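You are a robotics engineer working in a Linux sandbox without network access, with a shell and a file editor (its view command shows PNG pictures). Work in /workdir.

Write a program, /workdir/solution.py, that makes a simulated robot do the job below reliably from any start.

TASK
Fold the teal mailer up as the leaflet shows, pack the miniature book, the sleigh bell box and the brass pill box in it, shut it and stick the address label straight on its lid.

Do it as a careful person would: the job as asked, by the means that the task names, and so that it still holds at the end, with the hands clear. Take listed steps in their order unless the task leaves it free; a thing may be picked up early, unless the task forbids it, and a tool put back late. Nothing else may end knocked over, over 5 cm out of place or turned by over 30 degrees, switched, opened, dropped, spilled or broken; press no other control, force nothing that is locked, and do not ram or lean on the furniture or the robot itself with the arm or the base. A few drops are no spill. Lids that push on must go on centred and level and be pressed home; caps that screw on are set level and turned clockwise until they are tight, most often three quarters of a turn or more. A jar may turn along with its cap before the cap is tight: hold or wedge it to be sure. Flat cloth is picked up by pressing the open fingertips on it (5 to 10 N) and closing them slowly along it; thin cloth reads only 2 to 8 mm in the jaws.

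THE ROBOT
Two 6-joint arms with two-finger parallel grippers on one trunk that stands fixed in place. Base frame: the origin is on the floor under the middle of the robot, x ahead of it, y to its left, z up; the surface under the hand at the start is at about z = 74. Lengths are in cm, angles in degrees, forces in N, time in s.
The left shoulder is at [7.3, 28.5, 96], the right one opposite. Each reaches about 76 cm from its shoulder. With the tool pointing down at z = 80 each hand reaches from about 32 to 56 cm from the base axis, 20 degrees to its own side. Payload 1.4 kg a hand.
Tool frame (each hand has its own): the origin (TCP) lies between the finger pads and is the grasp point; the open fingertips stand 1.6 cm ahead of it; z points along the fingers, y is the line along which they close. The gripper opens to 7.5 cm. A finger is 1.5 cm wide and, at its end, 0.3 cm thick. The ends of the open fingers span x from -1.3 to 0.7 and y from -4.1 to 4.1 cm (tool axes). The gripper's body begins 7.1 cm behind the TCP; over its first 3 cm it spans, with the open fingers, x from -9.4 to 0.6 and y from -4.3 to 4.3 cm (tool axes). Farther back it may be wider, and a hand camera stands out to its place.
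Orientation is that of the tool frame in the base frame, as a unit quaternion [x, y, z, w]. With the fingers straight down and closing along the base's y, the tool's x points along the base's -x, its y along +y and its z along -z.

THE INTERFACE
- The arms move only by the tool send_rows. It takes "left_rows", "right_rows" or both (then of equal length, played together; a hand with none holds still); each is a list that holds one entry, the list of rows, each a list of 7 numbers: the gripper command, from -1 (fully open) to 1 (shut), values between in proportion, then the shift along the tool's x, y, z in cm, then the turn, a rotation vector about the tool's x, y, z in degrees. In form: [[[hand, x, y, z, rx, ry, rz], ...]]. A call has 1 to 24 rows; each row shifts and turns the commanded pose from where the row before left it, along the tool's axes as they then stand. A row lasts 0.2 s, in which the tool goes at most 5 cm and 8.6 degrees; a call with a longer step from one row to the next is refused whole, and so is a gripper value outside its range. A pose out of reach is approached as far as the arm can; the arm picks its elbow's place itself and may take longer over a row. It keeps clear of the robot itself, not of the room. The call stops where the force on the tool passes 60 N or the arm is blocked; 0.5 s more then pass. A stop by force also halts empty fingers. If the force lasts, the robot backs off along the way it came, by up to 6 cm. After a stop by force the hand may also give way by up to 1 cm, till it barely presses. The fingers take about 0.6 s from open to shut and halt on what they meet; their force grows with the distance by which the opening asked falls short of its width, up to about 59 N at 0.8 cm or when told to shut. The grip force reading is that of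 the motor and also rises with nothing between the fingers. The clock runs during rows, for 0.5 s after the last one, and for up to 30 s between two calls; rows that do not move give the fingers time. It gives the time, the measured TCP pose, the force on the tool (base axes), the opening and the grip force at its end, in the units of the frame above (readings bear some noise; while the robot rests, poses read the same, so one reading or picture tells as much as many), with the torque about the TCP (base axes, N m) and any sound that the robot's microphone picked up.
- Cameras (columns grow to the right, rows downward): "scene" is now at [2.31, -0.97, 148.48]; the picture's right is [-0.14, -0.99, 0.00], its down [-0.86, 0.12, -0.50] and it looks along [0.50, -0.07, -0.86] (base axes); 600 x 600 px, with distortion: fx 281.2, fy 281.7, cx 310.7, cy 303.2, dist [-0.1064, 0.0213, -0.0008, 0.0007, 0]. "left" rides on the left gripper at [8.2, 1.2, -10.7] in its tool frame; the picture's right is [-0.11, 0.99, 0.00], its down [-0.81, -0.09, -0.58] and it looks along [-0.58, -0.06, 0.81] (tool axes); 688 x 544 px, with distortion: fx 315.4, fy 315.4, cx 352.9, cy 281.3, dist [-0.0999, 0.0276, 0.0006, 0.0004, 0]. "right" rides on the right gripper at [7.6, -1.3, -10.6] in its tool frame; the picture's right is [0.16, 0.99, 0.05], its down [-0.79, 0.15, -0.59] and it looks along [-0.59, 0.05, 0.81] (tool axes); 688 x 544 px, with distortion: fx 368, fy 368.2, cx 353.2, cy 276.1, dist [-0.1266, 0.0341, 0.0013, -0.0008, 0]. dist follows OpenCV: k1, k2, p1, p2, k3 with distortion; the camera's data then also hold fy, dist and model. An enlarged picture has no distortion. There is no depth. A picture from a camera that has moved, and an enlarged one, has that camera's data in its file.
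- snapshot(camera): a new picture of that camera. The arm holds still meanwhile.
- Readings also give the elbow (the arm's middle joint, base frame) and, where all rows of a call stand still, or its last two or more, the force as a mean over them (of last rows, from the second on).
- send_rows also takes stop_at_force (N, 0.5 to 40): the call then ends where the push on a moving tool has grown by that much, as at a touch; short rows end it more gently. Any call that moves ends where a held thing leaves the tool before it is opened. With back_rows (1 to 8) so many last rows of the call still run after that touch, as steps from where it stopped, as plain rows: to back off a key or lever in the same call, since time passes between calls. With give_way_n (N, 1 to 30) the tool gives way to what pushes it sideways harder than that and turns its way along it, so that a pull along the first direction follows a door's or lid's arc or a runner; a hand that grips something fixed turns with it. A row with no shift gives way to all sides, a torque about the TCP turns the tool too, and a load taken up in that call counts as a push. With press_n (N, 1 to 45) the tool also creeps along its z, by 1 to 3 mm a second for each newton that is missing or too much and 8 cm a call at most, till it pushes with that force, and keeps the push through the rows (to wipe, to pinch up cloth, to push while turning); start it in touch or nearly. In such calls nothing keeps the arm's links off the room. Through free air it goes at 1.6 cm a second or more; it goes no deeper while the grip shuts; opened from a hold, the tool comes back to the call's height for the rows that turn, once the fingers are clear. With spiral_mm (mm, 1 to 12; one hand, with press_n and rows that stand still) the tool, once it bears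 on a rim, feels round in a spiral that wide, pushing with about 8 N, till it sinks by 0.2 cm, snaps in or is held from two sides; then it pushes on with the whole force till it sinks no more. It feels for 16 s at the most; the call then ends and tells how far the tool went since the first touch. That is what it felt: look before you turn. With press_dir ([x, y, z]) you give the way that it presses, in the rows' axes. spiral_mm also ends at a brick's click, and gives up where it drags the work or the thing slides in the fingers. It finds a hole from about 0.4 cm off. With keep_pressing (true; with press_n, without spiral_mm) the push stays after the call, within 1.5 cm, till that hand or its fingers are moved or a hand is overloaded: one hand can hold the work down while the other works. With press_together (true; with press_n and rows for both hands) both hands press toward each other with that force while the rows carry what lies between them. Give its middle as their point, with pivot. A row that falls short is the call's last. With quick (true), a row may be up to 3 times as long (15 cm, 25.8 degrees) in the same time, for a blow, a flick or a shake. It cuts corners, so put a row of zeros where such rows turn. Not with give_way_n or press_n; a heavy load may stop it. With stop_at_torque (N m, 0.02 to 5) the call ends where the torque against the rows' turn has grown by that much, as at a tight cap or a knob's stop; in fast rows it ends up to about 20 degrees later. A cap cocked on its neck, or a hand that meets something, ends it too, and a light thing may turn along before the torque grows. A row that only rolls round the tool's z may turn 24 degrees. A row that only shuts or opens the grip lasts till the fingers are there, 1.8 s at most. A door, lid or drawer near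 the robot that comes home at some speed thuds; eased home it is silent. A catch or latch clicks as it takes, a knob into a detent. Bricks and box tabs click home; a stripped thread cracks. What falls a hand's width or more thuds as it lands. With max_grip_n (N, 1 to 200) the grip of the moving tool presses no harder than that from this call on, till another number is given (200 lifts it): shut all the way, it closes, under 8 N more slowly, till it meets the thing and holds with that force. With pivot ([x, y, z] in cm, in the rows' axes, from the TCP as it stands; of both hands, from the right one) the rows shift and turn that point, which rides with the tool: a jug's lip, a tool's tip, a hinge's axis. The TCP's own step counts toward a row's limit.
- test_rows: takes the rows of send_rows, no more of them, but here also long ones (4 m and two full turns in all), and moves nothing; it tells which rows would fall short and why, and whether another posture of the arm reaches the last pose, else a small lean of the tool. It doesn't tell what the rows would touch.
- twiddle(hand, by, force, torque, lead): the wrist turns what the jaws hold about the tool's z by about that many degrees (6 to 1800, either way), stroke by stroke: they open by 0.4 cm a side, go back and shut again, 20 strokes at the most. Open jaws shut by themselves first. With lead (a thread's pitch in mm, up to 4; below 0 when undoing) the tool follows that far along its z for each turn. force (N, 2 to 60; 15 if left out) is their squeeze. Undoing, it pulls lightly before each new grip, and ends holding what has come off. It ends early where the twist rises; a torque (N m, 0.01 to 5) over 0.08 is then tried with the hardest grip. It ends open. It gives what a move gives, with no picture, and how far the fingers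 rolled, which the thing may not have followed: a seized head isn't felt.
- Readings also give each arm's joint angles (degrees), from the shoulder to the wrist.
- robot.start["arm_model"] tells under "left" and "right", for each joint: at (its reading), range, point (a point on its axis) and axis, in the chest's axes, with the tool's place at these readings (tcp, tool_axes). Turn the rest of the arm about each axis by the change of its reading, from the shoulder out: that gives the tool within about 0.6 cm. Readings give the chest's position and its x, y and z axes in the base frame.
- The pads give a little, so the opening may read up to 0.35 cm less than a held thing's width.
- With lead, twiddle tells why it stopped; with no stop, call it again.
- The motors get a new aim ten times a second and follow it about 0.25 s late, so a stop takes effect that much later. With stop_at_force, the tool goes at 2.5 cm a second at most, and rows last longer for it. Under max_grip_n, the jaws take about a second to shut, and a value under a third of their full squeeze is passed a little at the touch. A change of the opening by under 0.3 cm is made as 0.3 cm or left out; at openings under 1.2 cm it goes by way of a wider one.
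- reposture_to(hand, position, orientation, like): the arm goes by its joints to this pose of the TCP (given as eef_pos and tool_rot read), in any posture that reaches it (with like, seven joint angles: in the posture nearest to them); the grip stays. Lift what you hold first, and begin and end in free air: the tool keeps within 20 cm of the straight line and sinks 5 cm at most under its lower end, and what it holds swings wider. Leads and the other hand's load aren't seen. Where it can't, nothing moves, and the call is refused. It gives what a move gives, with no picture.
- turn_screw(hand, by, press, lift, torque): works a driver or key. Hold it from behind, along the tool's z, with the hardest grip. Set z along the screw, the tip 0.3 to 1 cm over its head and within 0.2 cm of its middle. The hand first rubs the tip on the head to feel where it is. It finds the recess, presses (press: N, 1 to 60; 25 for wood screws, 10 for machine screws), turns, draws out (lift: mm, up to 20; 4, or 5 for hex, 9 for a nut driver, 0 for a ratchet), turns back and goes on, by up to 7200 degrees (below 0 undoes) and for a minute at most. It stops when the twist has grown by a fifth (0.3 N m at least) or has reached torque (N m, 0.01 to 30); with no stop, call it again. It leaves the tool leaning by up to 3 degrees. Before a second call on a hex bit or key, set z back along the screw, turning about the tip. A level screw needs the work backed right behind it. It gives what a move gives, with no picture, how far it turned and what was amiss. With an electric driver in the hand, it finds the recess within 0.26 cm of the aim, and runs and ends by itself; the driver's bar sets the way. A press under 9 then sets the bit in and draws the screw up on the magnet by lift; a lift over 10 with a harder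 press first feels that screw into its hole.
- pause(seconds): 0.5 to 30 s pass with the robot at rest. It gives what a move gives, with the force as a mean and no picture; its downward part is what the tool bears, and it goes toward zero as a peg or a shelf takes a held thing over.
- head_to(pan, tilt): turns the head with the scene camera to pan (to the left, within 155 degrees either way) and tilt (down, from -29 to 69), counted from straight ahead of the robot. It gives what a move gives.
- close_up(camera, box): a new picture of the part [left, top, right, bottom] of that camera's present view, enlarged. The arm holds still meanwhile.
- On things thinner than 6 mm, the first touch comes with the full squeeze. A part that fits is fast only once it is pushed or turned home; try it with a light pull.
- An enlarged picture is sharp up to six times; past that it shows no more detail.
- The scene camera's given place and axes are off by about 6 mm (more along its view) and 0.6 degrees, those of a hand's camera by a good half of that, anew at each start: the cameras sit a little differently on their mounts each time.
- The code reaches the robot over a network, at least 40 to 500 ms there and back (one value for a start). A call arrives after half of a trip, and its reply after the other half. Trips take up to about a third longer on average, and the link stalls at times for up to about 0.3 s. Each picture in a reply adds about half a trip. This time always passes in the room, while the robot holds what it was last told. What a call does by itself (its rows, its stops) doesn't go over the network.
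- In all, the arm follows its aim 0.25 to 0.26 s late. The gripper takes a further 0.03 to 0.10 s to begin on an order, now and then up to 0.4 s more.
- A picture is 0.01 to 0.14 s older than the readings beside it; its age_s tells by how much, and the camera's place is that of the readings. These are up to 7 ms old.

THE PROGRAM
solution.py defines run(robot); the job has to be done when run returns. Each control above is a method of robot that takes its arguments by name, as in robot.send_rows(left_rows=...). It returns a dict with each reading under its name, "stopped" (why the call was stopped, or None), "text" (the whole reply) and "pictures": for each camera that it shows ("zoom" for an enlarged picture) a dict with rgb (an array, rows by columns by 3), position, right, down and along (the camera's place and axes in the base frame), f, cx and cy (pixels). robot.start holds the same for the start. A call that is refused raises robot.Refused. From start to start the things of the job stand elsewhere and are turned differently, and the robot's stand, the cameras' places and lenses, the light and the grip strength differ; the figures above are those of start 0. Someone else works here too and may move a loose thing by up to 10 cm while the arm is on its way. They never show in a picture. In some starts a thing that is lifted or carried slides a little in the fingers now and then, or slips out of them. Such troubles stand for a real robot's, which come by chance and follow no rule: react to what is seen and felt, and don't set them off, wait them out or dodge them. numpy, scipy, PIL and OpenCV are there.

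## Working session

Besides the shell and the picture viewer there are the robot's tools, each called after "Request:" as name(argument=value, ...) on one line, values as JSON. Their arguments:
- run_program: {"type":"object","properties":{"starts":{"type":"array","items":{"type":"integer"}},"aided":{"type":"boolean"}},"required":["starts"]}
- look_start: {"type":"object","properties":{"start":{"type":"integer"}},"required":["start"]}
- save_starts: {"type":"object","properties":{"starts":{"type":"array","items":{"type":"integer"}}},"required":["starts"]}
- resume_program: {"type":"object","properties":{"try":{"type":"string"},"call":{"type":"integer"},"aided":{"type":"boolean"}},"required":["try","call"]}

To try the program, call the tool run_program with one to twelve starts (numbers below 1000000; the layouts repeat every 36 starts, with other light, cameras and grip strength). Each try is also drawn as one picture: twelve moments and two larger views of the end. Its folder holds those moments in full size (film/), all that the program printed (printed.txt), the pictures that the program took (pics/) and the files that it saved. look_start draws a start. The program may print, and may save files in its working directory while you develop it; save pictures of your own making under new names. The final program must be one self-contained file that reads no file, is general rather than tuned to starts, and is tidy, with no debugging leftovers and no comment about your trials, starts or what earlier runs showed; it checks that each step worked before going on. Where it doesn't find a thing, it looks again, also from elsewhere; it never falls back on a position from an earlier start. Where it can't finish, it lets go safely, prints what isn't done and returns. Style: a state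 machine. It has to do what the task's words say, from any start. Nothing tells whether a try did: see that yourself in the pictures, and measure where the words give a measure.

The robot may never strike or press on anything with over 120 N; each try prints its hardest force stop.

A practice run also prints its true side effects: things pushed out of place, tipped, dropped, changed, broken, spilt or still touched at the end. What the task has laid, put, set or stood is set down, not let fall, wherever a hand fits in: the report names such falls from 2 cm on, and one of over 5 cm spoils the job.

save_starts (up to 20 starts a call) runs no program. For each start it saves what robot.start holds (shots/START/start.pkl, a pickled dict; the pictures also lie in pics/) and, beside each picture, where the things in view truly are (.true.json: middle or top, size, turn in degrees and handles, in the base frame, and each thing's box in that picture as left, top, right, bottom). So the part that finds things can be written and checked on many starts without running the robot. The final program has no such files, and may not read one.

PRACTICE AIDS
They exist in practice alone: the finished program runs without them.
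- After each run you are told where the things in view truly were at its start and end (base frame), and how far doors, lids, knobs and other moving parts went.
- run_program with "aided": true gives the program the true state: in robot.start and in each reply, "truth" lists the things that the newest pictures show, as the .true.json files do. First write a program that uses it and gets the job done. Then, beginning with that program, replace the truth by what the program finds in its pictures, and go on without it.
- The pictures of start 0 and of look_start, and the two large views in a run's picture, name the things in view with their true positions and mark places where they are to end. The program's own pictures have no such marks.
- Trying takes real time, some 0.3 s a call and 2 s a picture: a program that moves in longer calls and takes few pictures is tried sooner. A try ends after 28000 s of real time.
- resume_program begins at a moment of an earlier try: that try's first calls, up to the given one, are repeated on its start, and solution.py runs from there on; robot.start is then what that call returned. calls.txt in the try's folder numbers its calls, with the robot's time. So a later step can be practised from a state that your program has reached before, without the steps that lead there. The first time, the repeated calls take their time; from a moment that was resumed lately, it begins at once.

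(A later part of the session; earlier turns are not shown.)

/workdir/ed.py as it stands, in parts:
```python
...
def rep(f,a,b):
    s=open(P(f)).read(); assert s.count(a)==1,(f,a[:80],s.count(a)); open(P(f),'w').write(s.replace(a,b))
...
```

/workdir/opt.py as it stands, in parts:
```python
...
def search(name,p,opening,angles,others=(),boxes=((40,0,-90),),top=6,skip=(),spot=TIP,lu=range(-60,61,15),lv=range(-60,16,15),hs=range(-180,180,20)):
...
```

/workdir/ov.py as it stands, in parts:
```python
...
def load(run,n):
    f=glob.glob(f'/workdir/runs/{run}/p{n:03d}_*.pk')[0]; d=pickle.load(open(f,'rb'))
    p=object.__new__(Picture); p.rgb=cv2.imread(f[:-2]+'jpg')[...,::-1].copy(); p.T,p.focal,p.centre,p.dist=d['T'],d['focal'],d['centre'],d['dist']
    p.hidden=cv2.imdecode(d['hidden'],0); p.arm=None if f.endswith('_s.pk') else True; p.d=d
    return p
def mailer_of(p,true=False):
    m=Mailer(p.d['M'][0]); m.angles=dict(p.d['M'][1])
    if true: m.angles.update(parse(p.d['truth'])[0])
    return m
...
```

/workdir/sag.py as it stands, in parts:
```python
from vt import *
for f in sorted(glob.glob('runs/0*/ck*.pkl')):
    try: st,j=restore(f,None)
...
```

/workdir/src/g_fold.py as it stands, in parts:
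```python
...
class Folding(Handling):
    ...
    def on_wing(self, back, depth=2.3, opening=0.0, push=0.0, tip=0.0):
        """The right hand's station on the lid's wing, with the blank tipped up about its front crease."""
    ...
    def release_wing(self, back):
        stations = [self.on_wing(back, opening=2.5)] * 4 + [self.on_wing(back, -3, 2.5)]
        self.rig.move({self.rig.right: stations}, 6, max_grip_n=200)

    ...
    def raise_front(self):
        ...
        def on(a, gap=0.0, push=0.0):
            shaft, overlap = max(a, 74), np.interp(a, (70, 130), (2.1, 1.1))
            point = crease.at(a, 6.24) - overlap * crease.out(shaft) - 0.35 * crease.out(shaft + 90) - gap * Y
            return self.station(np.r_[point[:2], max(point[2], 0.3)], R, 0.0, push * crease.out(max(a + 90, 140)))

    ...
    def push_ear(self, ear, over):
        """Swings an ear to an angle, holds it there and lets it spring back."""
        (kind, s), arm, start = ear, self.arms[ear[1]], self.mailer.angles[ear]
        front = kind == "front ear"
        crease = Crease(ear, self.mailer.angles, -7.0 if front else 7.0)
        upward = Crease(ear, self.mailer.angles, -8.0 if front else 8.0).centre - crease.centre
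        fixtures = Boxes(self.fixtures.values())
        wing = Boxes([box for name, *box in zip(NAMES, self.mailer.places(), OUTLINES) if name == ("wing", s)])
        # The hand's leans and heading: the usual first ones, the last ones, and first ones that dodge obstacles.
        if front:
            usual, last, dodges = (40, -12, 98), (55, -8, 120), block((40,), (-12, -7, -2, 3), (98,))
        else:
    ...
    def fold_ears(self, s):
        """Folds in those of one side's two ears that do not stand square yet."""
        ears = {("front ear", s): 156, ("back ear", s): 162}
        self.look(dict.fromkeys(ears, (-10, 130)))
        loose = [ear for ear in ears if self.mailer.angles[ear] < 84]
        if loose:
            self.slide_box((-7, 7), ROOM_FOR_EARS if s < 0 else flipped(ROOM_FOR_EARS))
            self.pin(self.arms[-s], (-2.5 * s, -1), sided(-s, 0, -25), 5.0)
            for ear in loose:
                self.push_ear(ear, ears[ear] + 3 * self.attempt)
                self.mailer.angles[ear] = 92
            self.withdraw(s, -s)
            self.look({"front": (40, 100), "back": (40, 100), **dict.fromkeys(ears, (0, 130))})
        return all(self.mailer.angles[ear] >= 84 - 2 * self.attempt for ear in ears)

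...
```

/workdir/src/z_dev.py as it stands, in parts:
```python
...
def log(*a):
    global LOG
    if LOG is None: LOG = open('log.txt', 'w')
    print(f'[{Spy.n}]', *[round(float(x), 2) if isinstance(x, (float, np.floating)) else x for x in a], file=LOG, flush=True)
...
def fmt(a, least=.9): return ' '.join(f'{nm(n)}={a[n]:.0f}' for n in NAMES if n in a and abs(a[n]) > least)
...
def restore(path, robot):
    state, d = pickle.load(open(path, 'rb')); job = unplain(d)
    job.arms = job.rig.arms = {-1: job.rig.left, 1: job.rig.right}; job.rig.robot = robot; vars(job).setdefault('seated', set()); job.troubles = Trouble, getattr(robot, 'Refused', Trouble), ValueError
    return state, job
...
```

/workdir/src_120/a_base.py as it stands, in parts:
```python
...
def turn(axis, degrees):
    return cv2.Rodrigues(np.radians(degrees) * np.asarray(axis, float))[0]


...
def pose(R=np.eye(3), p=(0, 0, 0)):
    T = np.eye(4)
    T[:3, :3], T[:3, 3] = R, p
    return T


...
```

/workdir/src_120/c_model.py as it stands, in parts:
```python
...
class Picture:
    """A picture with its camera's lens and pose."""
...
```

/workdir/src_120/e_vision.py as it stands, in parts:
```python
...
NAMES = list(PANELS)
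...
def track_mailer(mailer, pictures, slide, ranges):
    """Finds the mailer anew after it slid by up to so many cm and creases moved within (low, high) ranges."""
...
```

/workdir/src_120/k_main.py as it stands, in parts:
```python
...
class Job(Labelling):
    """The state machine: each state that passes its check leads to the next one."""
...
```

```bash
cd /workdir && for r in 118_start26 119_start26 119_start0; do echo == $r; awk '/STATE roll the right/{p=1} /squeezed/{if(p)exit} p' runs/$r/log.txt | grep -v tipshift | cut -c1-200; done; sed -n 278,332p src/g_fold.py
```

```text
== 118_start26
[301] STATE roll the right side over 
[302] LOOK [40.6 -2. ] -89.4 FEl=99 BEl=93 FEr=99 BEr=94 543/584 | true Or=42 FEr=98 Wr=3 @39.8,-2.4,-90
[303] LOOK [40.6 -2. ] -89.4 front=74 back=71 544/584 back:2/11 | true Or=42 FEr=98 Wr=3 @39.8,-2.4,-90
[307] pressed 17 0.0 front=82 back=81 FEl=97 @39.8,-2.4,-90 | [-7.7 -0.1  5.6] [ -0.    0.3 -16. ] 4.03
[310] LOOK [40.6 -2. ] -89.6 front=81 back=81 568/669 back:18/43 | true front=82 back=81 FEl=97 @39.8,-2.4,-90
[312] pressed 25 -0.1  @39.9,-2.4,-90 | [-7.8 -0.6  4.6] [ -1.3   0.3 -22.7] 3.02
[315] LOOK [40.7 -2. ] -89.5 front=86 back=87 493/615 back:18/48 | true  @39.9,-2.4,-90
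[320] rolling FEl=122 BEl=121 Or=68 Tr=63 Ir=47 FEr=98 Wr=-3 @39.8,-0.7,-91 | [ 8.6 -0.5  6. ] [-0.9 -0.  -3.6] 3.77
[321] LOOK [40.6 -0.6] -90.6 Or=72 205/309 | true FEl=122 BEl=121 Or=68 Tr=63 Ir=47 FEr=98 Wr=-3 @39.8,-0.7,-91
[322] followed | [ 8.7 -0.3  6. ] [-2.4 -0.1 -4.2] 3.53 | [-7.2 -0.5  4.7] [ -4.6  -0.6 -21.5] 3.12
[323] LOOK [40.6  0.2] -91.1 Or=77 205/311 | true FEl=122 BEl=121 Or=73 Tr=68 Ir=39 FEr=98 Wr=-3 @39.8,0.1,-91
[324] followed | [ 8.6 -0.3  6. ] [-1.8 -0.6 -3.6] 3.5 | [-7.1 -0.5  4.7] [ -5.2  -1.  -21.5] 3.12
[325] LOOK [40.5  0.8] -91.6 Or=79 205/314 | true FEl=122 BEl=121 Or=75 Tr=69 Ir=38 FEr=98 Wr=-3 @39.8,0.8,-92
[326] followed | [ 8.5 -0.3  6. ] [-0.8 -0.8 -2.7] 3.48 | [-7.1 -0.4  4.8] [ -4.2  -0.7 -21.9] 3.12
[328] 135 FEl=121 BEl=121 Or=78 Tr=56 Ir=63 FEr=98 Wr=-3 @40.0,2.0,-92 | [ 7.9 -0.1  5.9] [ -3.2   3.8 -11.5] 3.19
[330] low FEl=130 BEl=122 Or=79 Tr=49 Ir=73 FEr=97 Wr=-3 @42.0,3.6,-80 | [6.3 3.2 5.8] [ -2.2   4.4 -19.2] 3.7
== 119_start26
[301] STATE roll the right side over 
[302] LOOK [40.7 -1.7] -89.4 FEl=100 BEl=90 FEr=99 BEr=93 555/591 | true Or=41 FEr=98 Wr=4 @40.0,-2.1,-90
[303] LOOK [40.7 -1.7] -89.4 front=73 back=71 555/591 back:2/7 | true Or=41 FEr=98 Wr=4 @40.0,-2.1,-90
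[307] pressed 17 0.0 front=82 back=81 FEl=99 @39.9,-2.0,-89 | [-8.  -0.4  5.6] [  1.2  -0.  -17.4] 3.77
[310] LOOK [40.7 -1.7] -89.0 front=81 back=81 583/681 back:21/45 | true front=82 back=81 FEl=99 @39.9,-2.0,-89
[312] pressed 25 0.2 back=85 FEl=99 @39.9,-2.0,-89 | [-8.1 -0.6  4.7] [  1.1   0.  -25.3] 2.86
[315] LOOK [40.7 -1.6] -89.0 front=86 back=86 515/635 back:17/44 | true back=85 FEl=99 @39.9,-2.0,-89
[320] rolling FEl=126 BEl=118 Or=70 Tr=80 Ir=26 FEr=98 Wr=-4 @39.7,-0.5,-91 | [ 8.5 -0.6  6. ] [-0.9  0.1 -3.9] 3.79
[321] LOOK [40.5 -0.5] -90.5 Or=74 135/316 | true FEl=126 BEl=118 Or=70 Tr=80 Ir=26 FEr=98 Wr=-4 @39.7,-0.5,-91
[323] LOOK [40.5 -0. ] -90.5 Or=70 136/319 | true FEl=126 BEl=118 Or=70 Tr=79 Ir=26 FEr=98 Wr=-4 @39.7,-0.5,-91
[324] followed | [ 9.5 -0.2  6. ] [-5.1  1.4 -7.3] 3.6 | [-5.9 -0.6  4.6] [  2.3  -0.2 -25.9] 3.02
[325] LOOK [40.6  0.1] -90.7 Or=74 134/314 | true FEl=126 BEl=120 Or=74 Tr=72 Ir=35 FEr=98 Wr=-4 @39.8,-0.4,-91
[327] LOOK [40.6  0. ] -90.7 Or=75 133/314 | true FEl=126 BEl=120 Or=74 Tr=72 Ir=35 FEr=98 Wr=-4 @39.8,-0.4,-91
[329] 135 FEl=125 BEl=125 Or=81 Tr=53 Ir=70 FEr=101 Wr=-4 @39.9,-0.1,-91 | [ 8.8 -0.1  5.7] [ -4.1   3.3 -11.7] 3.12
[331] low FEl=136 BEl=124 Or=82 Tr=49 Ir=78 FEr=100 Wr=-4 @41.7,1.2,-79 | [7.6 2.9 5.4] [ -3.3   4.6 -20.1] 3.62
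[332] TEXT ['stopped in row 9 (right hand): the held thing left the tool; the commanded pose is now the measured one']
== 119_start0
[303] STATE roll the right side over 
[304] LOOK [42.7 -1.6] -89.2 FEl=95 BEl=95 FEr=95 BEr=93 545/593 | true Or=38 @42.6,-2.2,-90
[305] LOOK [42.7 -1.6] -89.2 front=75 back=67 546/593 back:2/18 | true Or=38 @42.6,-2.2,-90
[309] pressed 17 0.0 front=82 back=79 @42.6,-2.2,-90 | [-8.  -0.3  5.4] [  0.6  -0.2 -16.7] 3.73
[312] LOOK [42.7 -1.6] -89.2 front=81 back=80 589/705 back:21/51 | true front=82 back=79 @42.6,-2.2,-90
[314] pressed 26 0.2 back=85 @42.6,-2.2,-90 | [-8.1 -0.8  4.2] [  0.9   0.3 -24.7] 2.62
[317] LOOK [42.7 -1.5] -89.3 front=86 back=86 510/649 back:13/52 | true back=85 @42.6,-2.2,-90
[322] rolling FEl=98 BEl=98 Or=77 Tr=60 Ir=55 BEr=103 Wr=5 @42.6,-2.2,-90 | [ 9.2 -0.3  5.5] [-2.2 -1.  -1.7] 3.73
[323] LOOK [42.7 -1.5] -89.3 Or=78 268/326 | true FEl=98 BEl=98 Or=77 Tr=60 Ir=55 BEr=103 Wr=5 @42.6,-2.2,-90
[325] 135 FEl=98 BEl=99 Tr=27 BEr=122 @42.6,-2.2,-90 | [ 8.2 -0.3  5.5] [-1.9  3.2 -9.4] 3.22
[327] low FEl=98 BEl=99 Tr=73 @42.6,-2.2,-90 | [ 8.4 -0.5  0.7] [ 0.6 -0.3 -1. ] 3.43
            goal[:2], force = np.minimum(goal[:2] + 0.7 * lack, 95), min(force + 1.2 * lack.mean(), 26)
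            shift += (inv(place) @ (on(goal, force).pose - arm.pose()))[0, 3]
            self.rig.move({arm: [on(goal, force, shift=shift)] * 5}, 2)
        raise Trouble("the front and back walls do not stand upright")

    def roll_side(self, s):
        """Stands a side wall up and rolls its inner half over the ears, while the other hand holds the mailer."""
        arm, holder, self.rig.clicks = self.arms[s], self.arms[-s], 0

        def rolling(angle, lean, gap=9.0):
            top, radius = min(angle - 12, 90), np.interp(angle, (62, 85, 102, 135, 150), (3.6, 2.4, 2.0, 3.0, 4.2))
            roll = Crease(("inner", s), {("outer", s): 89, ("top", s): top}, -0.3)
            push = 13 / (radius + 0.3) * roll.out(angle - top + 90) * [angle < 90, 1, 1] - (gap < 1) * 2.0 * s * X
            point, R = roll.at(angle - top, radius, -0.15), sided(s, lean, -25)
            opening = min(OPEN, (HALF_LONG + CARD / 2 + gap - s * point[0]) / math.cos(math.radians(lean)))
            return self.station(point, R, opening, push, fingertip(R, -s * X, opening))

        def gathering(angle, force=0.0):
            crease, R = Crease(("outer", s), {}, -0.3), sided(s, np.interp(angle, (40, 89), (45, 18)), -25)
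            push = force * crease.out(angle + 90)
            return self.station(crease.at(angle, 5.0, -0.2), R, OPEN, push, fingertip(R, s * X, OPEN))

        def pinching(opening, lean, down=0.0):
            R, push = sided(s, -lean, -25), 0.1 * lean * s * X - down * Z
            return self.station((10.1 * s, -0.3, 1.1), R, opening, push, fingertip(R, s * X, max(opening, 1.1)))

        start = self.mailer.angles["outer", s]
        if self.curl(s) > 70:
            self.swing({arm: raised(backed(gathering(start - 20), 4), 4)})
            self.work(arm, [gathering(start - 20), gathering(start - 5)], 6)
            self.work(arm, [gathering(angle, 2.5) for angle in np.linspace(start + 5, 89, 4)], 3)
        else:
            self.swing({arm: self.behind_flap(s, start - 15, 13)})
            self.work(arm, [self.behind_flap(s, angle, force=force)
                            for angle, force in np.linspace((start - 10, 0), (108, 1.2), 6)], 4)
            self.work(arm, [rolling(62, 20)], 1.5)
            self.work(arm, [rolling(75, 24), rolling(85, 27), rolling(85, 27, 0)], 3)
        self.peek('rolling', arm)
        for _ in range(3):
            place = self.mailer.T
            self.mailer.angles.update({("top", s): 70, ("inner", s): 20})
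            self.look({("outer", s): (60, 92)}, 2.5)
            if apart(place, self.mailer.T)[0] < 0.35:
                break
            braced = Station(pose(p=0.4 * (place - self.mailer.T)[:3, 3]) @ holder.aim, None, holder.push)
            self.rig.move({arm: [rolling(85, 27, 0)], holder: [braced]}, 2)
            self.feel('followed', arm, holder)
        self.work(arm, [rolling(102, 24, 0), rolling(118, 15, 0), rolling(135, 6, 0.1)], 2)
        self.peek('135', arm)
        self.work(arm, [rolling(150, 1, 0.2), *[pinching(3.6, 2, 2.5)] * 3], 2)
        self.peek('low', arm)
        rocking = [pinching(0.0, lean, 1) for lean in np.repeat([2, -5, 2], [6, 2, 4])]
        for force in (22, 36, 60):
            self.rig.move({arm: rocking}, 1, max_grip_n=force)
            self.peek('squeezed', arm)
```

```bash
cd /workdir; for r in 119_start12 119_start13 119_start2 119_start25 119_start7 119_start16; do echo == $r; awk '/STATE roll the right/{p=1} /STATE (fold|set)/{if(p)exit} p' runs/$r/log.txt | grep -E "pressed|rolling|135|low|squeezed|palm|TROUBLE|click" | sed 's/@[^|]*//' | cut -c1-150; done
```

```text
== 119_start12
[319] pressed 17 0.0 front=80 back=80 BEl=97 | [-7.7  0.   5.6] [  0.2   0.2 -16.3] 3.2
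[324] pressed 26 -0.0 front=85 back=85 FEl=100 BEl=100 | [-7.6 -0.5  4.6] [ -1.2   0.  -25.1] 2.28
[332] rolling FEl=114 BEl=116 Or=77 Tr=50 Ir=67 BEr=106 | [ 9.1 -0.2  5.5] [-1.9 -1.2 -1.5] 3.52
[335] 135 FEl=119 BEl=123 Or=84 Tr=33 BEr=110 | [8.5 0.1 5.6] [ -3.4   3.7 -10.5] 3.1
[337] low FEl=119 BEl=123 Or=84 Tr=36 BEr=107 | [8.8 0.  5.2] [ -3.7  12.4 -29.1] 3.61
[339] squeezed FEl=118 BEl=123 Tr=3 Ir=132 Wr=12 | [8.7 0.3 5.1] [ -2.   12.6 -26.1] 2.16
[341] squeezed FEl=117 BEl=122 Tr=-3 Ir=144 Wr=20 | [8.7 0.3 5. ] [ -2.1  12.3 -25.8] 1.68
[343] squeezed FEl=108 BEl=120 Tr=22 Ir=137 | [9.  0.4 5. ] [ -2.8  11.8 -25.6] 1.15
[343] TROUBLE ['first_side:1653', 'roll_side:1627'] a side wall does not roll over
== 119_start13
[297] pressed 17 0.0 front=84 back=73 | [-8.1 -0.3  5.5] [  3.2   1.  -17.4] 3.3
[302] pressed 26 0.2 back=77 | [-8.1 -0.3  5. ] [  2.9   0.5 -26.1] 2.5
[307] pressed 26 0.5 back=77 FEl=101 BEl=99 | [-7.6 -0.3  4.9] [  2.    0.1 -25.8] 2.52
[312] pressed 26 0.3 back=77 FEl=102 BEl=99 | [-7.6 -0.1  4.9] [  1.6  -0.  -25.6] 2.52
[316] TROUBLE ['first_side:1652', 'press_ears:1572'] the front and back walls do not stand upright
== 119_start2
[319] pressed 17 0.0 front=84 back=76 FEr=100 | [-7.6 -0.4  5.7] [  0.1   0.  -16.5] 3.53
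[324] pressed 26 -0.1 front=86 back=82 FEr=100 | [-7.8 -0.9  4.8] [ -0.8   0.5 -24.5] 2.82
[329] pressed 26 -0.1 back=83 FEr=100 | [-7.8 -0.6  5. ] [ -0.5   0.2 -24.9] 2.39
[337] rolling FEl=98 Or=84 Tr=77 Ir=29 FEr=100 Wr=4 | [ 8.8 -0.6  5.6] [-0.9 -1.1 -1.6] 3.53
[340] 135 FEl=99 Tr=83 Ir=52 FEr=100 | [ 8.3 -0.6  4.3] [-1.   0.  -2.6] 3.13
[342] low FEl=99 Ir=72 | [ 8.3 -0.4  0.7] [ 0.8 -1.5  0.5] 3.44
[344] squeezed FEl=99 BEl=97 Tr=70 Ir=110 | [ 9.5 -0.5  0.7] [ 1.6 -1.7  2.6] 0.9
[351] palm [ 9.8 -4.5  6.3] Tr=71 Ir=109 | [9.9 1.8 0.3] [ -1.   16.  -35.9] 0.84
[356] palm [ 9.8 -4.2  6.3] Tr=69 Ir=110 | [9.8 2.2 0.4] [ -0.8  14.4 -34.2] 1.08
[361] palm [ 9.8 -4.2  6.3] Tr=70 Ir=109 | [9.9 2.3 0.4] [ -0.8  13.3 -32.8] 1.05
[368] palm [ 9.7 -4.2  6.2] FEl=82 Tr=70 Ir=107 | [9.7 2.2 0.3] [ -0.5  13.2 -32.3] 1.21
[373] palm [ 9.8 -4.2  6.2] FEl=81 Tr=71 Ir=109 | [9.9 2.2 0.3] [ -0.6  12.9 -32.2] 0.93
[378] palm [ 9.8 -4.1  6.2] FEl=80 Tr=69 Ir=109 | [9.8 2.4 0.3] [ -0.4  12.4 -31.3] 1.02
[383] palm [ 9.8 -4.1  6.2] FEl=80 Tr=69 Ir=110 | [9.8 2.3 0.3] [ -0.5  12.3 -31.6] 1.05
[388] palm [ 9.9 -4.2  6.3] FEl=79 Tr=70 Ir=110 | [9.8 2.2 0.3] [ -0.5  13.6 -32.9] 0.87
[394] clicks 0
== 119_start25
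[326] pressed 17 0.0 front=83 back=76 | [-7.9 -0.2  5.7] [  2.6   0.5 -17.5] 3.57
[331] pressed 26 0.1 front=86 back=82 | [-8.  -0.5  5. ] [  2.6   0.7 -26.4] 2.81
[336] pressed 26 0.4 back=84 | [-7.9 -0.5  5.1] [  4.7   1.4 -27.9] 2.31
[344] rolling FEl=102 BEl=98 Or=85 Ir=17 BEr=102 Wr=4 | [ 8.7 -0.4  5.8] [-1.9  0.1 -3.1] 3.52
[347] 135 FEl=104 BEl=101 Tr=79 Ir=24 FEr=97 BEr=113 Wr=4 | [ 8.2 -0.5  6. ] [ -4.5   4.8 -12.3] 2.92
[349] low FEl=105 BEl=101 Ir=63 | [ 8.3 -0.6  0.6] [-0.   0.5 -1.4] 3.55
[351] squeezed FEl=106 BEl=102 Tr=70 Ir=110 | [ 9.3 -0.6  0.7] [1.2 0.3 0.8] 0.85
[357] palm [ 9.7 -4.4  6.2] FEl=106 BEl=103 Tr=71 Ir=109 | [9.8 1.9 0.1] [ -0.4  12.6 -30.3] 0.9
[362] palm [ 9.7 -4.2  6.2] FEl=106 BEl=103 Tr=71 Ir=109 | [9.8 2.2 0.2] [ -0.3  11.6 -29.5] 0.92
[367] palm [ 9.6 -4.2  6.2] FEl=107 BEl=104 Tr=71 Ir=109 | [9.7 2.3 0.3] [ -0.4  10.9 -29.1] 0.94
[372] palm [ 9.6 -4.1  6.1] FEl=107 BEl=104 Tr=70 Ir=110 | [9.7 2.3 0.3] [ -0.4  10.6 -28.8] 0.89
[377] palm [ 9.6 -4.   6.2] FEl=108 BEl=104 Tr=69 Ir=111 | [9.7 2.5 0.3] [ -0.3  10.1 -28.3] 0.85
[382] palm [ 9.6 -4.1  6.2] FEl=108 BEl=104 Tr=69 Ir=109 | [9.6 2.4 0.3] [ -0.3  10.5 -28.5] 1.0
[389] palm [ 9.7 -4.1  6.2] Tr=71 Ir=108 | [9.7 2.3 0.3] [  0.1  10.4 -28.7] 0.94
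[394] palm [ 9.7 -4.1  6.1] Tr=70 Ir=110 | [9.7 2.3 0.3] [ -0.   10.6 -28.5] 0.85
[400] clicks 0
== 119_start7
[361] pressed 17 0.0 front=68 BEl=105 Wl=-5 | [-7.4  0.2  5.6] [ -0.3  -0.4 -16.6] 2.02
[364] TROUBLE ['first_side:1652', 'press_ears:1572'] the front and back walls do not stand upright
== 119_start16
[348] pressed 17 0.0 front=82 back=81 | [-7.9 -0.2  5.5] [  1.8   0.4 -16.3] 3.78
[353] pressed 25 0.2  | [-8.  -0.6  4.6] [  1.4   0.7 -24. ] 2.86
[361] rolling FEl=104 BEl=104 Or=80 Tr=56 Ir=60 FEr=108 Wr=3 | [ 9.1 -0.3  5.5] [-0.6 -1.4 -0.9] 3.51
[364] 135 FEl=111 BEl=112 Tr=51 FEr=98 Wr=3 | [ 8.4 -0.4  4.4] [-1.5  0.9 -4. ] 3.09
[366] low FEl=111 BEl=112 Tr=61 | [ 8.6 -0.7  0.5] [ 0.8 -1.1  1.1] 3.55
[368] squeezed FEl=112 BEl=112 Tr=65 Ir=115 | [ 9.5 -0.7  0.5] [ 1.5 -1.1  3.1] 0.86
[376] palm [ 9.8 -4.5  6.5] Tr=68 Ir=112 | [9.8 1.8 0.5] [  0.6  17.2 -36.5] 0.84
[381] palm [ 9.8 -4.3  6.4] Tr=70 Ir=108 | [9.7 2.1 0.5] [  0.7  15.7 -34.7] 1.11
[385] TEXT ['heard: click, click']
[386] palm [ 9.7 -4.3  6.2] FEl=83 | [9.8 2.2 0.4] [  0.6  12.8 -32. ] 0.94
[392] clicks 2
```

```bash
cd /workdir && cat > ratio.py <<'EOF'
import re,glob,collections,numpy as np
D=collections.defaultdict(list)
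for r in glob.glob('runs/11[89]_*'):
    for l in open(r+'/log.txt'):
        if 'STATE' in l: st=re.sub(r'\s*\d*\s*$','',l.split('STATE ')[1])
        m=re.search(r'LOOK.* (\d+)/(\d+) ',re.sub(r'\w+:\d+/\d+','',l))
        if m: D[st].append(int(m[1])/max(int(m[2]),1))
for k,v in D.items(): print(k.ljust(32),len(v),np.sort(v)[:5].round(2),np.percentile(v,[10,50]).round(2))
EOF
python3 ratio.py; grep -n "def look" -A22 src/f_job.py; cat dj.py ov.py | head -80; cat runs/120_start137/pics/517_zoom.json
```

```text
calibrate the left arm           24 [0.79 0.81 0.82 0.84 0.86] [0.83 0.98]
calibrate the right arm          24 [0.79 0.81 0.83 0.84 0.85] [0.83 0.98]
lay the blank ready              70 [0.1  0.79 0.81 0.83 0.84] [0.86 0.99]
lift the lid's wing              83 [0.93 0.94 0.94 0.95 0.95] [0.95 0.98]
crease the front wall            49 [0.89 0.9  0.92 0.93 0.93] [0.93 0.98]
raise the front wall             48 [0.92 0.95 0.95 0.95 0.95] [0.95 0.96]
raise the back wall              75 [0.86 0.87 0.88 0.88 0.89] [0.91 0.95]
fold the right ears in           138 [0.88 0.89 0.9  0.9  0.9 ] [0.92 0.95]
fold the left ears in            124 [0.39 0.4  0.52 0.54 0.54] [0.7  0.93]
make room for the right side     51 [0.27 0.38 0.53 0.57 0.65] [0.72 0.91]
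bend the right side up           54 [0.49 0.5  0.64 0.72 0.79] [0.84 0.92]
roll the right side over         182 [0.42 0.43 0.43 0.43 0.48] [0.74 0.85]
set the left ears again          46 [0.8  0.81 0.82 0.82 0.83] [0.83 0.86]
make room for the left side      46 [0.8  0.82 0.82 0.83 0.83] [0.84 0.86]
bend the left side up            46 [0.78 0.82 0.82 0.83 0.83] [0.83 0.85]
roll the left side over          76 [0.61 0.74 0.74 0.74 0.77] [0.78 0.84]
make room for packing            46 [0.79 0.81 0.81 0.81 0.81] [0.81 0.85]
pack the pill box                48 [0.8  0.8  0.81 0.81 0.82] [0.82 0.84]
pack the sleigh bell box         46 [0.74 0.76 0.77 0.78 0.79] [0.79 0.82]
pack the book                    50 [0.72 0.73 0.76 0.76 0.77] [0.77 0.81]
make room for the lid            26 [0.73 0.77 0.77 0.78 0.78] [0.78 0.82]
fold the right wing              69 [0.73 0.73 0.75 0.75 0.75] [0.76 0.8 ]
fold the left wing               69 [0.68 0.72 0.72 0.72 0.73] [0.74 0.78]
fold the tuck flap               69 [0.63 0.63 0.64 0.65 0.65] [0.66 0.74]
lower the lid                    23 [0.64 0.65 0.66 0.67 0.68] [0.66 0.71]
shut the lid                     28 [0.34 0.34 0.35 0.72 0.72] [0.61 0.83]
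turn the box to the label        42 [0.79 0.8  0.81 0.81 0.81] [0.81 0.84]
peel the label                   29 [0.81 0.81 0.81 0.81 0.81] [0.81 0.84]
lay the label on the lid         44 [0.75 0.79 0.8  0.8  0.8 ] [0.8  0.84]
press the label down straight    66 [0.75 0.76 0.77 0.77 0.77] [0.8  0.84]
81:    def look(self, ranges=(), slide=1.5, arms=()):
82-        """Measures the mailer's place and angles anew; ranges bound the creases that may have moved."""
83-        T, angles, results = self.mailer.T, self.mailer.angles, []
84-        for lost in (False, True):
85-            self.mailer.T, self.mailer.angles = T, dict(angles)
86-            if lost:
87-                search_mailer(self.mailer, self.rig.picture(), 16, range(-48, 49, 8))
88-            pictures = [self.overview(), *map(self.rig.picture, arms)]
89-            expected, matched = track_mailer(self.mailer, pictures, slide, dict(ranges))
90-            log('tipshift', *[self.mailer.T[:3, :3].T @ (apply(p.T @ inv(p.arm.mount()), TIP) - apply(p.arm.pose(), TIP)) for p in pictures[1:]]) if arms else 0
91-            log('LOOK', self.mailer.T[:2, 3].round(1), round(rotvec(self.mailer.T)[2], 1), fmt({k: self.mailer.angles[k] for k in ranges}, -1), f'{matched.sum()}/{expected.sum():.0f}', *[f'{nm(n)}:{b}/{a:.0f}' for n, a, b in zip(NAMES, expected, matched) if n in ranges and b < .5 * a], '| true', truth_text())
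92-            results.append((matched.sum() - 0.2 * expected.sum(), self.mailer.T, self.mailer.angles))
93-            if matched.sum() >= 0.45 * expected.sum():
94-                return
95-        merit, self.mailer.T, self.mailer.angles = max(results, key=lambda result: result[0])
96-        if merit < 0:
97-            self.mailer.T, self.mailer.angles = T, angles
98-            raise Trouble("the mailer is lost from sight")
99-
100-    def turn_head(self, pan, tilt):
101-        self.rig.take(self.rig.robot.head_to(pan=pan, tilt=tilt))
102-        self.scene = self.rig.picture()
103-
from all import *
import ov
def dryjob(run,ck):
    st_,J=ov.restore(f'runs/{run}/ck{ck:03d}.pkl',None); dz=74-J.table
    j,r=world(0); up=pose(p=dz*Z)
    j.mailer.T=up@J.mailer.T; j.mailer.angles=dict(J.mailer.angles); j.fixtures={k:(up@T,c) for k,(T,c) in J.fixtures.items()}
    j.peek=lambda t,*a:print('  ',t,end='') if 'ear' in str(t) else 0
    return j,r
if __name__=='__main__':
  for run,ck in (('116_start26',236),('116_start8',234),('116_start61',250)):
    j,r=dryjob(run,ck)
    for f in (lambda:j.fold_ears(-1),lambda:j.slide_box((-3,10),ROOM_FOR_FLAP),lambda:j.raise_flap(1),lambda:j.press_ears(-1)):
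        worst.clear()
        try: f()
        except Trouble as e: print(e)
        print(run,j.mailer.T[:2,3].round(1),round(rotvec(j.mailer.T)[2]),{k:(round(float(v[0]),1),str(v[1])) for k,v in worst.items() if k in('fix','chest')})
import sys,pickle,runpy,glob,numpy as np,cv2
S=runpy.run_path('/workdir/solution.py'); globals().update({k:v for k,v in S.items() if not k.startswith('__')})
def load(run,n):
    f=glob.glob(f'/workdir/runs/{run}/p{n:03d}_*.pk')[0]; d=pickle.load(open(f,'rb'))
    p=object.__new__(Picture); p.rgb=cv2.imread(f[:-2]+'jpg')[...,::-1].copy(); p.T,p.focal,p.centre,p.dist=d['T'],d['focal'],d['centre'],d['dist']
    p.hidden=cv2.imdecode(d['hidden'],0); p.arm=None if f.endswith('_s.pk') else True; p.d=d
    return p
def mailer_of(p,true=False):
    m=Mailer(p.d['M'][0]); m.angles=dict(p.d['M'][1])
    if true: m.angles.update(parse(p.d['truth'])[0])
    return m
def draw(p,m,reach=.25,gamma=.6):
    im=np.uint8(255*(p.rgb[...,::-1]/255.)**gamma).copy()
    pts,_,px,nr=visible_rim(p,m.places())
    if len(pts):
        miss,found=find_edges(p,px,nr,in_pixels(p,pts,reach))
        for q,f in zip(px,found): cv2.circle(im,tuple(np.int32(q.round())),1,(0,255,255) if f else (0,0,255),-1)
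    return im
def show(*ims,h=520):
    cv2.imwrite('/workdir/pics/m.png',np.hstack([cv2.resize(i,(round(i.shape[1]*h/i.shape[0]),h)) for i in ims]))
{"position": [2.11, -0.0, 148.21], "right": [-0.0006, -1.0, 0.0], "down": [-0.883, 0.0005, -0.4694], "along": [0.4694, -0.0003, -0.883], "f": 962.8, "cx": 412.2, "cy": 386.6, "age_s": 0.043}
```

```bash
cd /workdir && cat > e.py <<'EOF'
from ed import *
rep('f_job.py','''    def look(self, ranges=(), slide=1.5, arms=()):
        """Measures the mailer's place and angles anew; ranges bound the creases that may have moved."""
        T, angles, results = self.mailer.T, self.mailer.angles, []
        for lost in (False, True):
''','''    def springy(self):
        """Ranges for the bent creases that no rolled side wall locks."""
        locked = {name for s in self.seated for name in NAMES
                  if name in ("front", "back") or name[0] != "wing" and name[1] == s}
        return {name: (0.3 * angle, angle + 30) for name, angle in self.mailer.angles.items()
                if angle > 15 and name not in locked}

    def look(self, ranges=(), slide=1.5, arms=()):
        """Measures the mailer's place and angles anew; ranges bound the creases that may have moved.

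        After a poor match it searches the table, and then allows for creases that have sprung back.
        """
        T, angles, results = self.mailer.T, self.mailer.angles, []
        for sprung, lost in product(({}, self.springy()), (False, True)):
''')
rep('f_job.py','track_mailer(self.mailer, pictures, slide, dict(ranges))','track_mailer(self.mailer, pictures, 4 if sprung else slide, sprung | dict(ranges))')
rep('f_job.py',"fmt({k: self.mailer.angles[k] for k in ranges}, -1)","fmt({k: self.mailer.angles[k] for k in [*sprung, *ranges]}, -1)")
rep('f_job.py','''            results.append((matched.sum() - 0.2 * expected.sum(), self.mailer.T, self.mailer.angles))
            if matched.sum() >= 0.45 * expected.sum():
''','''            merit = matched.sum() - (0.3 if sprung else 0.2) * expected.sum()
            results.append((merit, self.mailer.T, self.mailer.angles))
            if matched.sum() >= 0.6 * expected.sum():
''')
rep('g_fold.py','''        stations = [self.on_wing(back, opening=2.5)] * 4 + [self.on_wing(back, -3, 2.5)]
''','''        """The fingers spread as they draw back, or else the wing would ride along on the lower one."""
        stations = [self.on_wing(back, opening=2.5)] * 4 + [self.on_wing(back, depth, 4.4) for depth in (0.3, -3)]
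''')
rep('g_fold.py','max(point[2], 0.3)','max(point[2], 0.7)')
EOF
python3 e.py; ./build.sh; cat > t1.py <<'EOF'
from ov import *
import json,time,re
g=Job.look.__globals__
g['log']=lambda *a: print('   ',*a)
def pic(f,mount):
    d=json.load(open(f+'.json')); d['rgb']=cv2.imread(f+'.png')[...,::-1].copy(); p=Picture(d); p.arm=None; p.T=p.T@mount; return p
_,J=restore('runs/121_start137/ck162.pkl',None)
P='runs/120_start137/pics/'
for z,s,T0 in (('515_zoom','516_scene',(41,-1,-98)),('517_zoom','516_scene',(41,-4,-90)),('542_zoom','543_scene',(42,3,-90)),('595_zoom','596_scene',(44,5,-80))):
    J.overview=lambda:pic(P+z,J.rig.scene_mount); J.rig.picture=lambda:pic(P+s,J.rig.scene_mount)
    J.mailer.T=pose(turn(Z,T0[2]),(*T0[:2],J.table))
    J.mailer.angles.update({'front':88,'back':88,('outer',1):80,('top',1):70,('inner',1):20,('wing',1):3,**{(e,k):95 for e in('front ear','back ear') for k in(-1,1)}})
    t=time.time(); J.look(dict.fromkeys([('front ear',-1),('back ear',-1)],(-10,130))); print(z,J.mailer.T[:2,3],time.time()-t)
# low-ratio looks of dev runs
for r in sorted(glob.glob('runs/11[89]_*')):
    last=-9
    for l in open(r+'/log.txt'):
        m=re.search(r'^\[(\d+)\] LOOK.* (\d+)/(\d+) ',re.sub(r'\w+:\d+/\d+','',l))
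        if m and int(m[2])<.6*int(m[3]) and int(m[1])>last+6:
            n=last=int(m[1]); p=load(r[5:],n)
            if p.arm: continue
            ck=max(c for c in glob.glob(r+'/ck*.pkl') if int(c[-7:-4])<=n)
            st,J=restore(ck,None); J.mailer=mailer_of(p); J.overview=lambda:load(r[5:],n); J.rig.picture=J.overview
            g['Spy'].truth=p.d['truth']; print(r[5:],n,st); 
            try: J.look()
            except Trouble as e: print(e)
EOF
python3 t1.py 2>&1 | cut -c1-230
```

```text
    LOOK [39.6  0.6] -95.7 FEl=-1 BEl=26 136/488 FEl:10/36 BEl:0/12 | true 
    LOOK [40.   5.9] -94.6 FEl=100 BEl=91 134/490 | true 
    LOOK [39.3 -2. ] -95.8 front=64 back=116 FEl=-0 BEl=-10 Or=103 Tr=20 Ir=49 FEr=28 BEr=124 44/268 BEl:0/1 | true 
    LOOK [39.7  6. ] -95.8 front=68 back=65 FEl=99 BEl=90 Or=96 Tr=49 Ir=6 FEr=99 BEr=96 334/448 | true 
515_zoom [39.68  6.04] 2.3874337673187256
    LOOK [39.2 -4.4] -93.9 FEl=-1 BEl=26 41/382 FEl:2/26 BEl:0/13 | true 
    LOOK [40.  6.] -94.6 FEl=101 BEl=91 140/489 | true 
    LOOK [38.9 -6.4] -93.7 front=66 back=116 FEl=2 BEl=-10 Or=24 Tr=21 Ir=6 FEr=28 BEr=28 38/178 BEl:0/2 | true 
    LOOK [39.7  6. ] -95.9 front=68 back=65 FEl=99 BEl=90 Or=96 Tr=49 Ir=6 FEr=99 BEr=95 339/451 | true 
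517_zoom [39.68  6.04] 2.3966050148010254
    LOOK [41.   3.8] -88.3 FEl=63 BEl=65 112/486 FEl:4/24 BEl:1/16 | true 
    LOOK [40.9  6. ] -88.2 FEl=104 BEl=91 193/492 FEl:6/24 | true 
    LOOK [40.8  5.9] -88.4 front=64 back=65 FEl=99 BEl=90 Or=97 Tr=21 Ir=30 FEr=100 BEr=96 322/392 | true 
542_zoom [40.81  5.95] 1.5024449825286865
    LOOK [43.3  6.3] -80.3 FEl=105 BEl=91 178/503 FEl:5/23 | true 
    LOOK [43.3  6.3] -80.3 FEl=104 BEl=91 180/502 FEl:5/23 | true 
    LOOK [43.2  6.2] -80.7 front=63 back=65 FEl=99 BEl=90 Or=47 Tr=65 Ir=6 FEr=100 BEr=95 364/556 | true 
595_zoom [43.17  6.23] 1.4593443870544434
118_start12 374 roll the right side over
    LOOK [42.9 -2.5] -90.2  185/509 | true Or=51 Tr=42 Ir=67 @42.6,-2.9,-90
    LOOK [42.9 -2.5] -90.2  184/512 | true Or=51 Tr=42 Ir=67 @42.6,-2.9,-90
    LOOK [42.9 -2.5] -90.2 front=80 back=78 FEl=81 BEl=77 Or=51 Tr=58 Ir=53 FEr=92 BEr=100 482/544 | true Or=51 Tr=42 Ir=67 @42.6,-2.9,-90
118_start12 386 fold the left ears in
    LOOK [42.9 -7.9] -88.9  266/500 | true Or=51 Tr=42 Ir=67 @42.5,-8.3,-89
    LOOK [42.9 -7.9] -88.9  265/497 | true Or=51 Tr=42 Ir=67 @42.5,-8.3,-89
    LOOK [42.9 -8. ] -88.9 front=80 back=76 FEl=81 BEl=77 Or=54 Tr=34 Ir=80 FEr=93 BEr=101 479/549 | true Or=51 Tr=42 Ir=67 @42.5,-8.3,-89
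118_start26 642 shut the lid
    LOOK [40.9  5.5] -86.9  135/398 | true Wl=95 @37.2,5.0,-87
    LOOK [37.9  5.3] -86.9  339/411 | true Wl=95 @37.2,5.0,-87
118_start33 327 fold the left ears in
    LOOK [40.1  0.3] -95.2  314/561 | true Or=39 Wr=3 @40.7,0.5,-95
    LOOK [40.1  0.3] -95.2  314/561 | true Or=39 Wr=3 @40.7,0.5,-95
    LOOK [40.1  0.3] -95.2 front=80 back=78 FEl=100 BEl=89 Or=38 FEr=97 BEr=92 545/579 | true Or=39 Wr=3 @40.7,0.5,-95
118_start4 596 shut the lid
    LOOK [41.1 -0.6] -86.0  145/410 | true  @38.0,-1.1,-86
    LOOK [38.2 -1.1] -86.0  333/414 | true  @38.0,-1.1,-86
119_start10 95 lay the blank ready
    LOOK [38.4 -9.6] -94.2  25/445 | true  @33.0,-9.7,-79
    LOOK [33.3 -9.9] -79.4  447/464 | true  @33.0,-9.7,-79
119_start12 349 fold the left ears in
    LOOK [43.1 -2.8] -89.3  202/506 | true Or=52 Tr=20 @42.8,-3.2,-90
    LOOK [43.1 -2.8] -89.3  200/504 | true Or=52 Tr=20 @42.8,-3.2,-90
    LOOK [43.1 -2.8] -89.4 front=80 back=77 FEl=99 BEl=97 Or=48 Tr=58 Ir=51 FEr=92 BEr=99 489/559 | true Or=52 Tr=20 @42.8,-3.2,-90
119_start12 357 bend the right side up
    LOOK [43.1 -2.8] -89.3  204/515 | true Or=52 Tr=20 @42.8,-3.2,-90
    LOOK [43.1 -2.8] -89.3  204/515 | true Or=52 Tr=20 @42.8,-3.2,-90
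    LOOK [43.1 -2.8] -89.4 front=80 back=77 FEl=99 BEl=98 Or=48 Tr=58 Ir=50 FEr=92 BEr=99 485/561 | true Or=52 Tr=20 @42.8,-3.2,-90
119_start13 321 fold the left ears in
    LOOK [39.8 10.7] -89.4  306/583 | true  @39.4,10.8,-89
    LOOK [39.8 10.7] -89.4  306/583 | true  @39.4,10.8,-89
    LOOK [39.8 10.7] -89.4 front=79 back=70 FEl=95 BEl=90 Or=36 FEr=91 BEr=94 568/600 | true  @39.4,10.8,-89
119_start2 395 roll the right side over
    LOOK [40.2 -3.3] -89.6  187/510 | true Tr=47 Ir=65 Wr=4 @39.9,-2.6,-90
    LOOK [40.2 -3.3] -89.6  185/509 | true Tr=47 Ir=65 Wr=4 @39.9,-2.6,-90
    LOOK [40.2 -3.3] -89.7 front=80 back=79 FEl=80 BEl=88 Or=51 Tr=60 Ir=53 FEr=92 BEr=100 508/547 | true Tr=47 Ir=65 Wr=4 @39.9,-2.6,-90
119_start25 401 roll the right side over
    LOOK [40.3  7. ] -85.1  179/465 | true  @39.3,7.5,-85
    LOOK [40.3  7. ] -85.1  179/465 | true  @39.3,7.5,-85
    LOOK [40.3  7. ] -85.2 front=80 back=80 FEl=96 BEl=90 Or=53 Tr=52 Ir=65 FEr=115 BEr=106 495/579 | true  @39.3,7.5,-85
119_start25 409 roll the right side over
    LOOK [40.3  7. ] -85.2  287/551 | true  @39.3,7.5,-85
    LOOK [40.3  7. ] -85.2  287/551 | true  @39.3,7.5,-85
    LOOK [40.3  7. ] -85.2 front=80 back=80 FEl=96 BEl=90 Or=54 Tr=66 Ir=52 FEr=113 BEr=111 487/562 | true  @39.3,7.5,-85
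119_start26 321 roll the right side over
    LOOK [40.5 -0.9] -90.4  117/370 | true FEl=126 BEl=118 Or=70 Tr=80 Ir=26 FEr=98 Wr=-4 @39.7,-0.5,-91
    LOOK [40.5 -0. ] -90.5  118/383 | true FEl=126 BEl=118 Or=70 Tr=80 Ir=26 FEr=98 Wr=-4 @39.7,-0.5,-91
    LOOK [40.5 -0.2] -90.5 front=92 back=92 FEl=129 BEl=120 Or=71 Tr=33 Ir=46 FEr=54 BEr=28 271/351 | true FEl=126 BEl=118 Or=70 Tr=80 Ir=26 FEr=98 Wr=-4 @39.7,-0.5,-91
119_start26 690 shut the lid
    LOOK [41.   4.6] -85.7  140/401 | true Wl=94 @37.4,4.1,-86
    LOOK [38.1  4.5] -85.7  340/407 | true Wl=94 @37.4,4.1,-86
```

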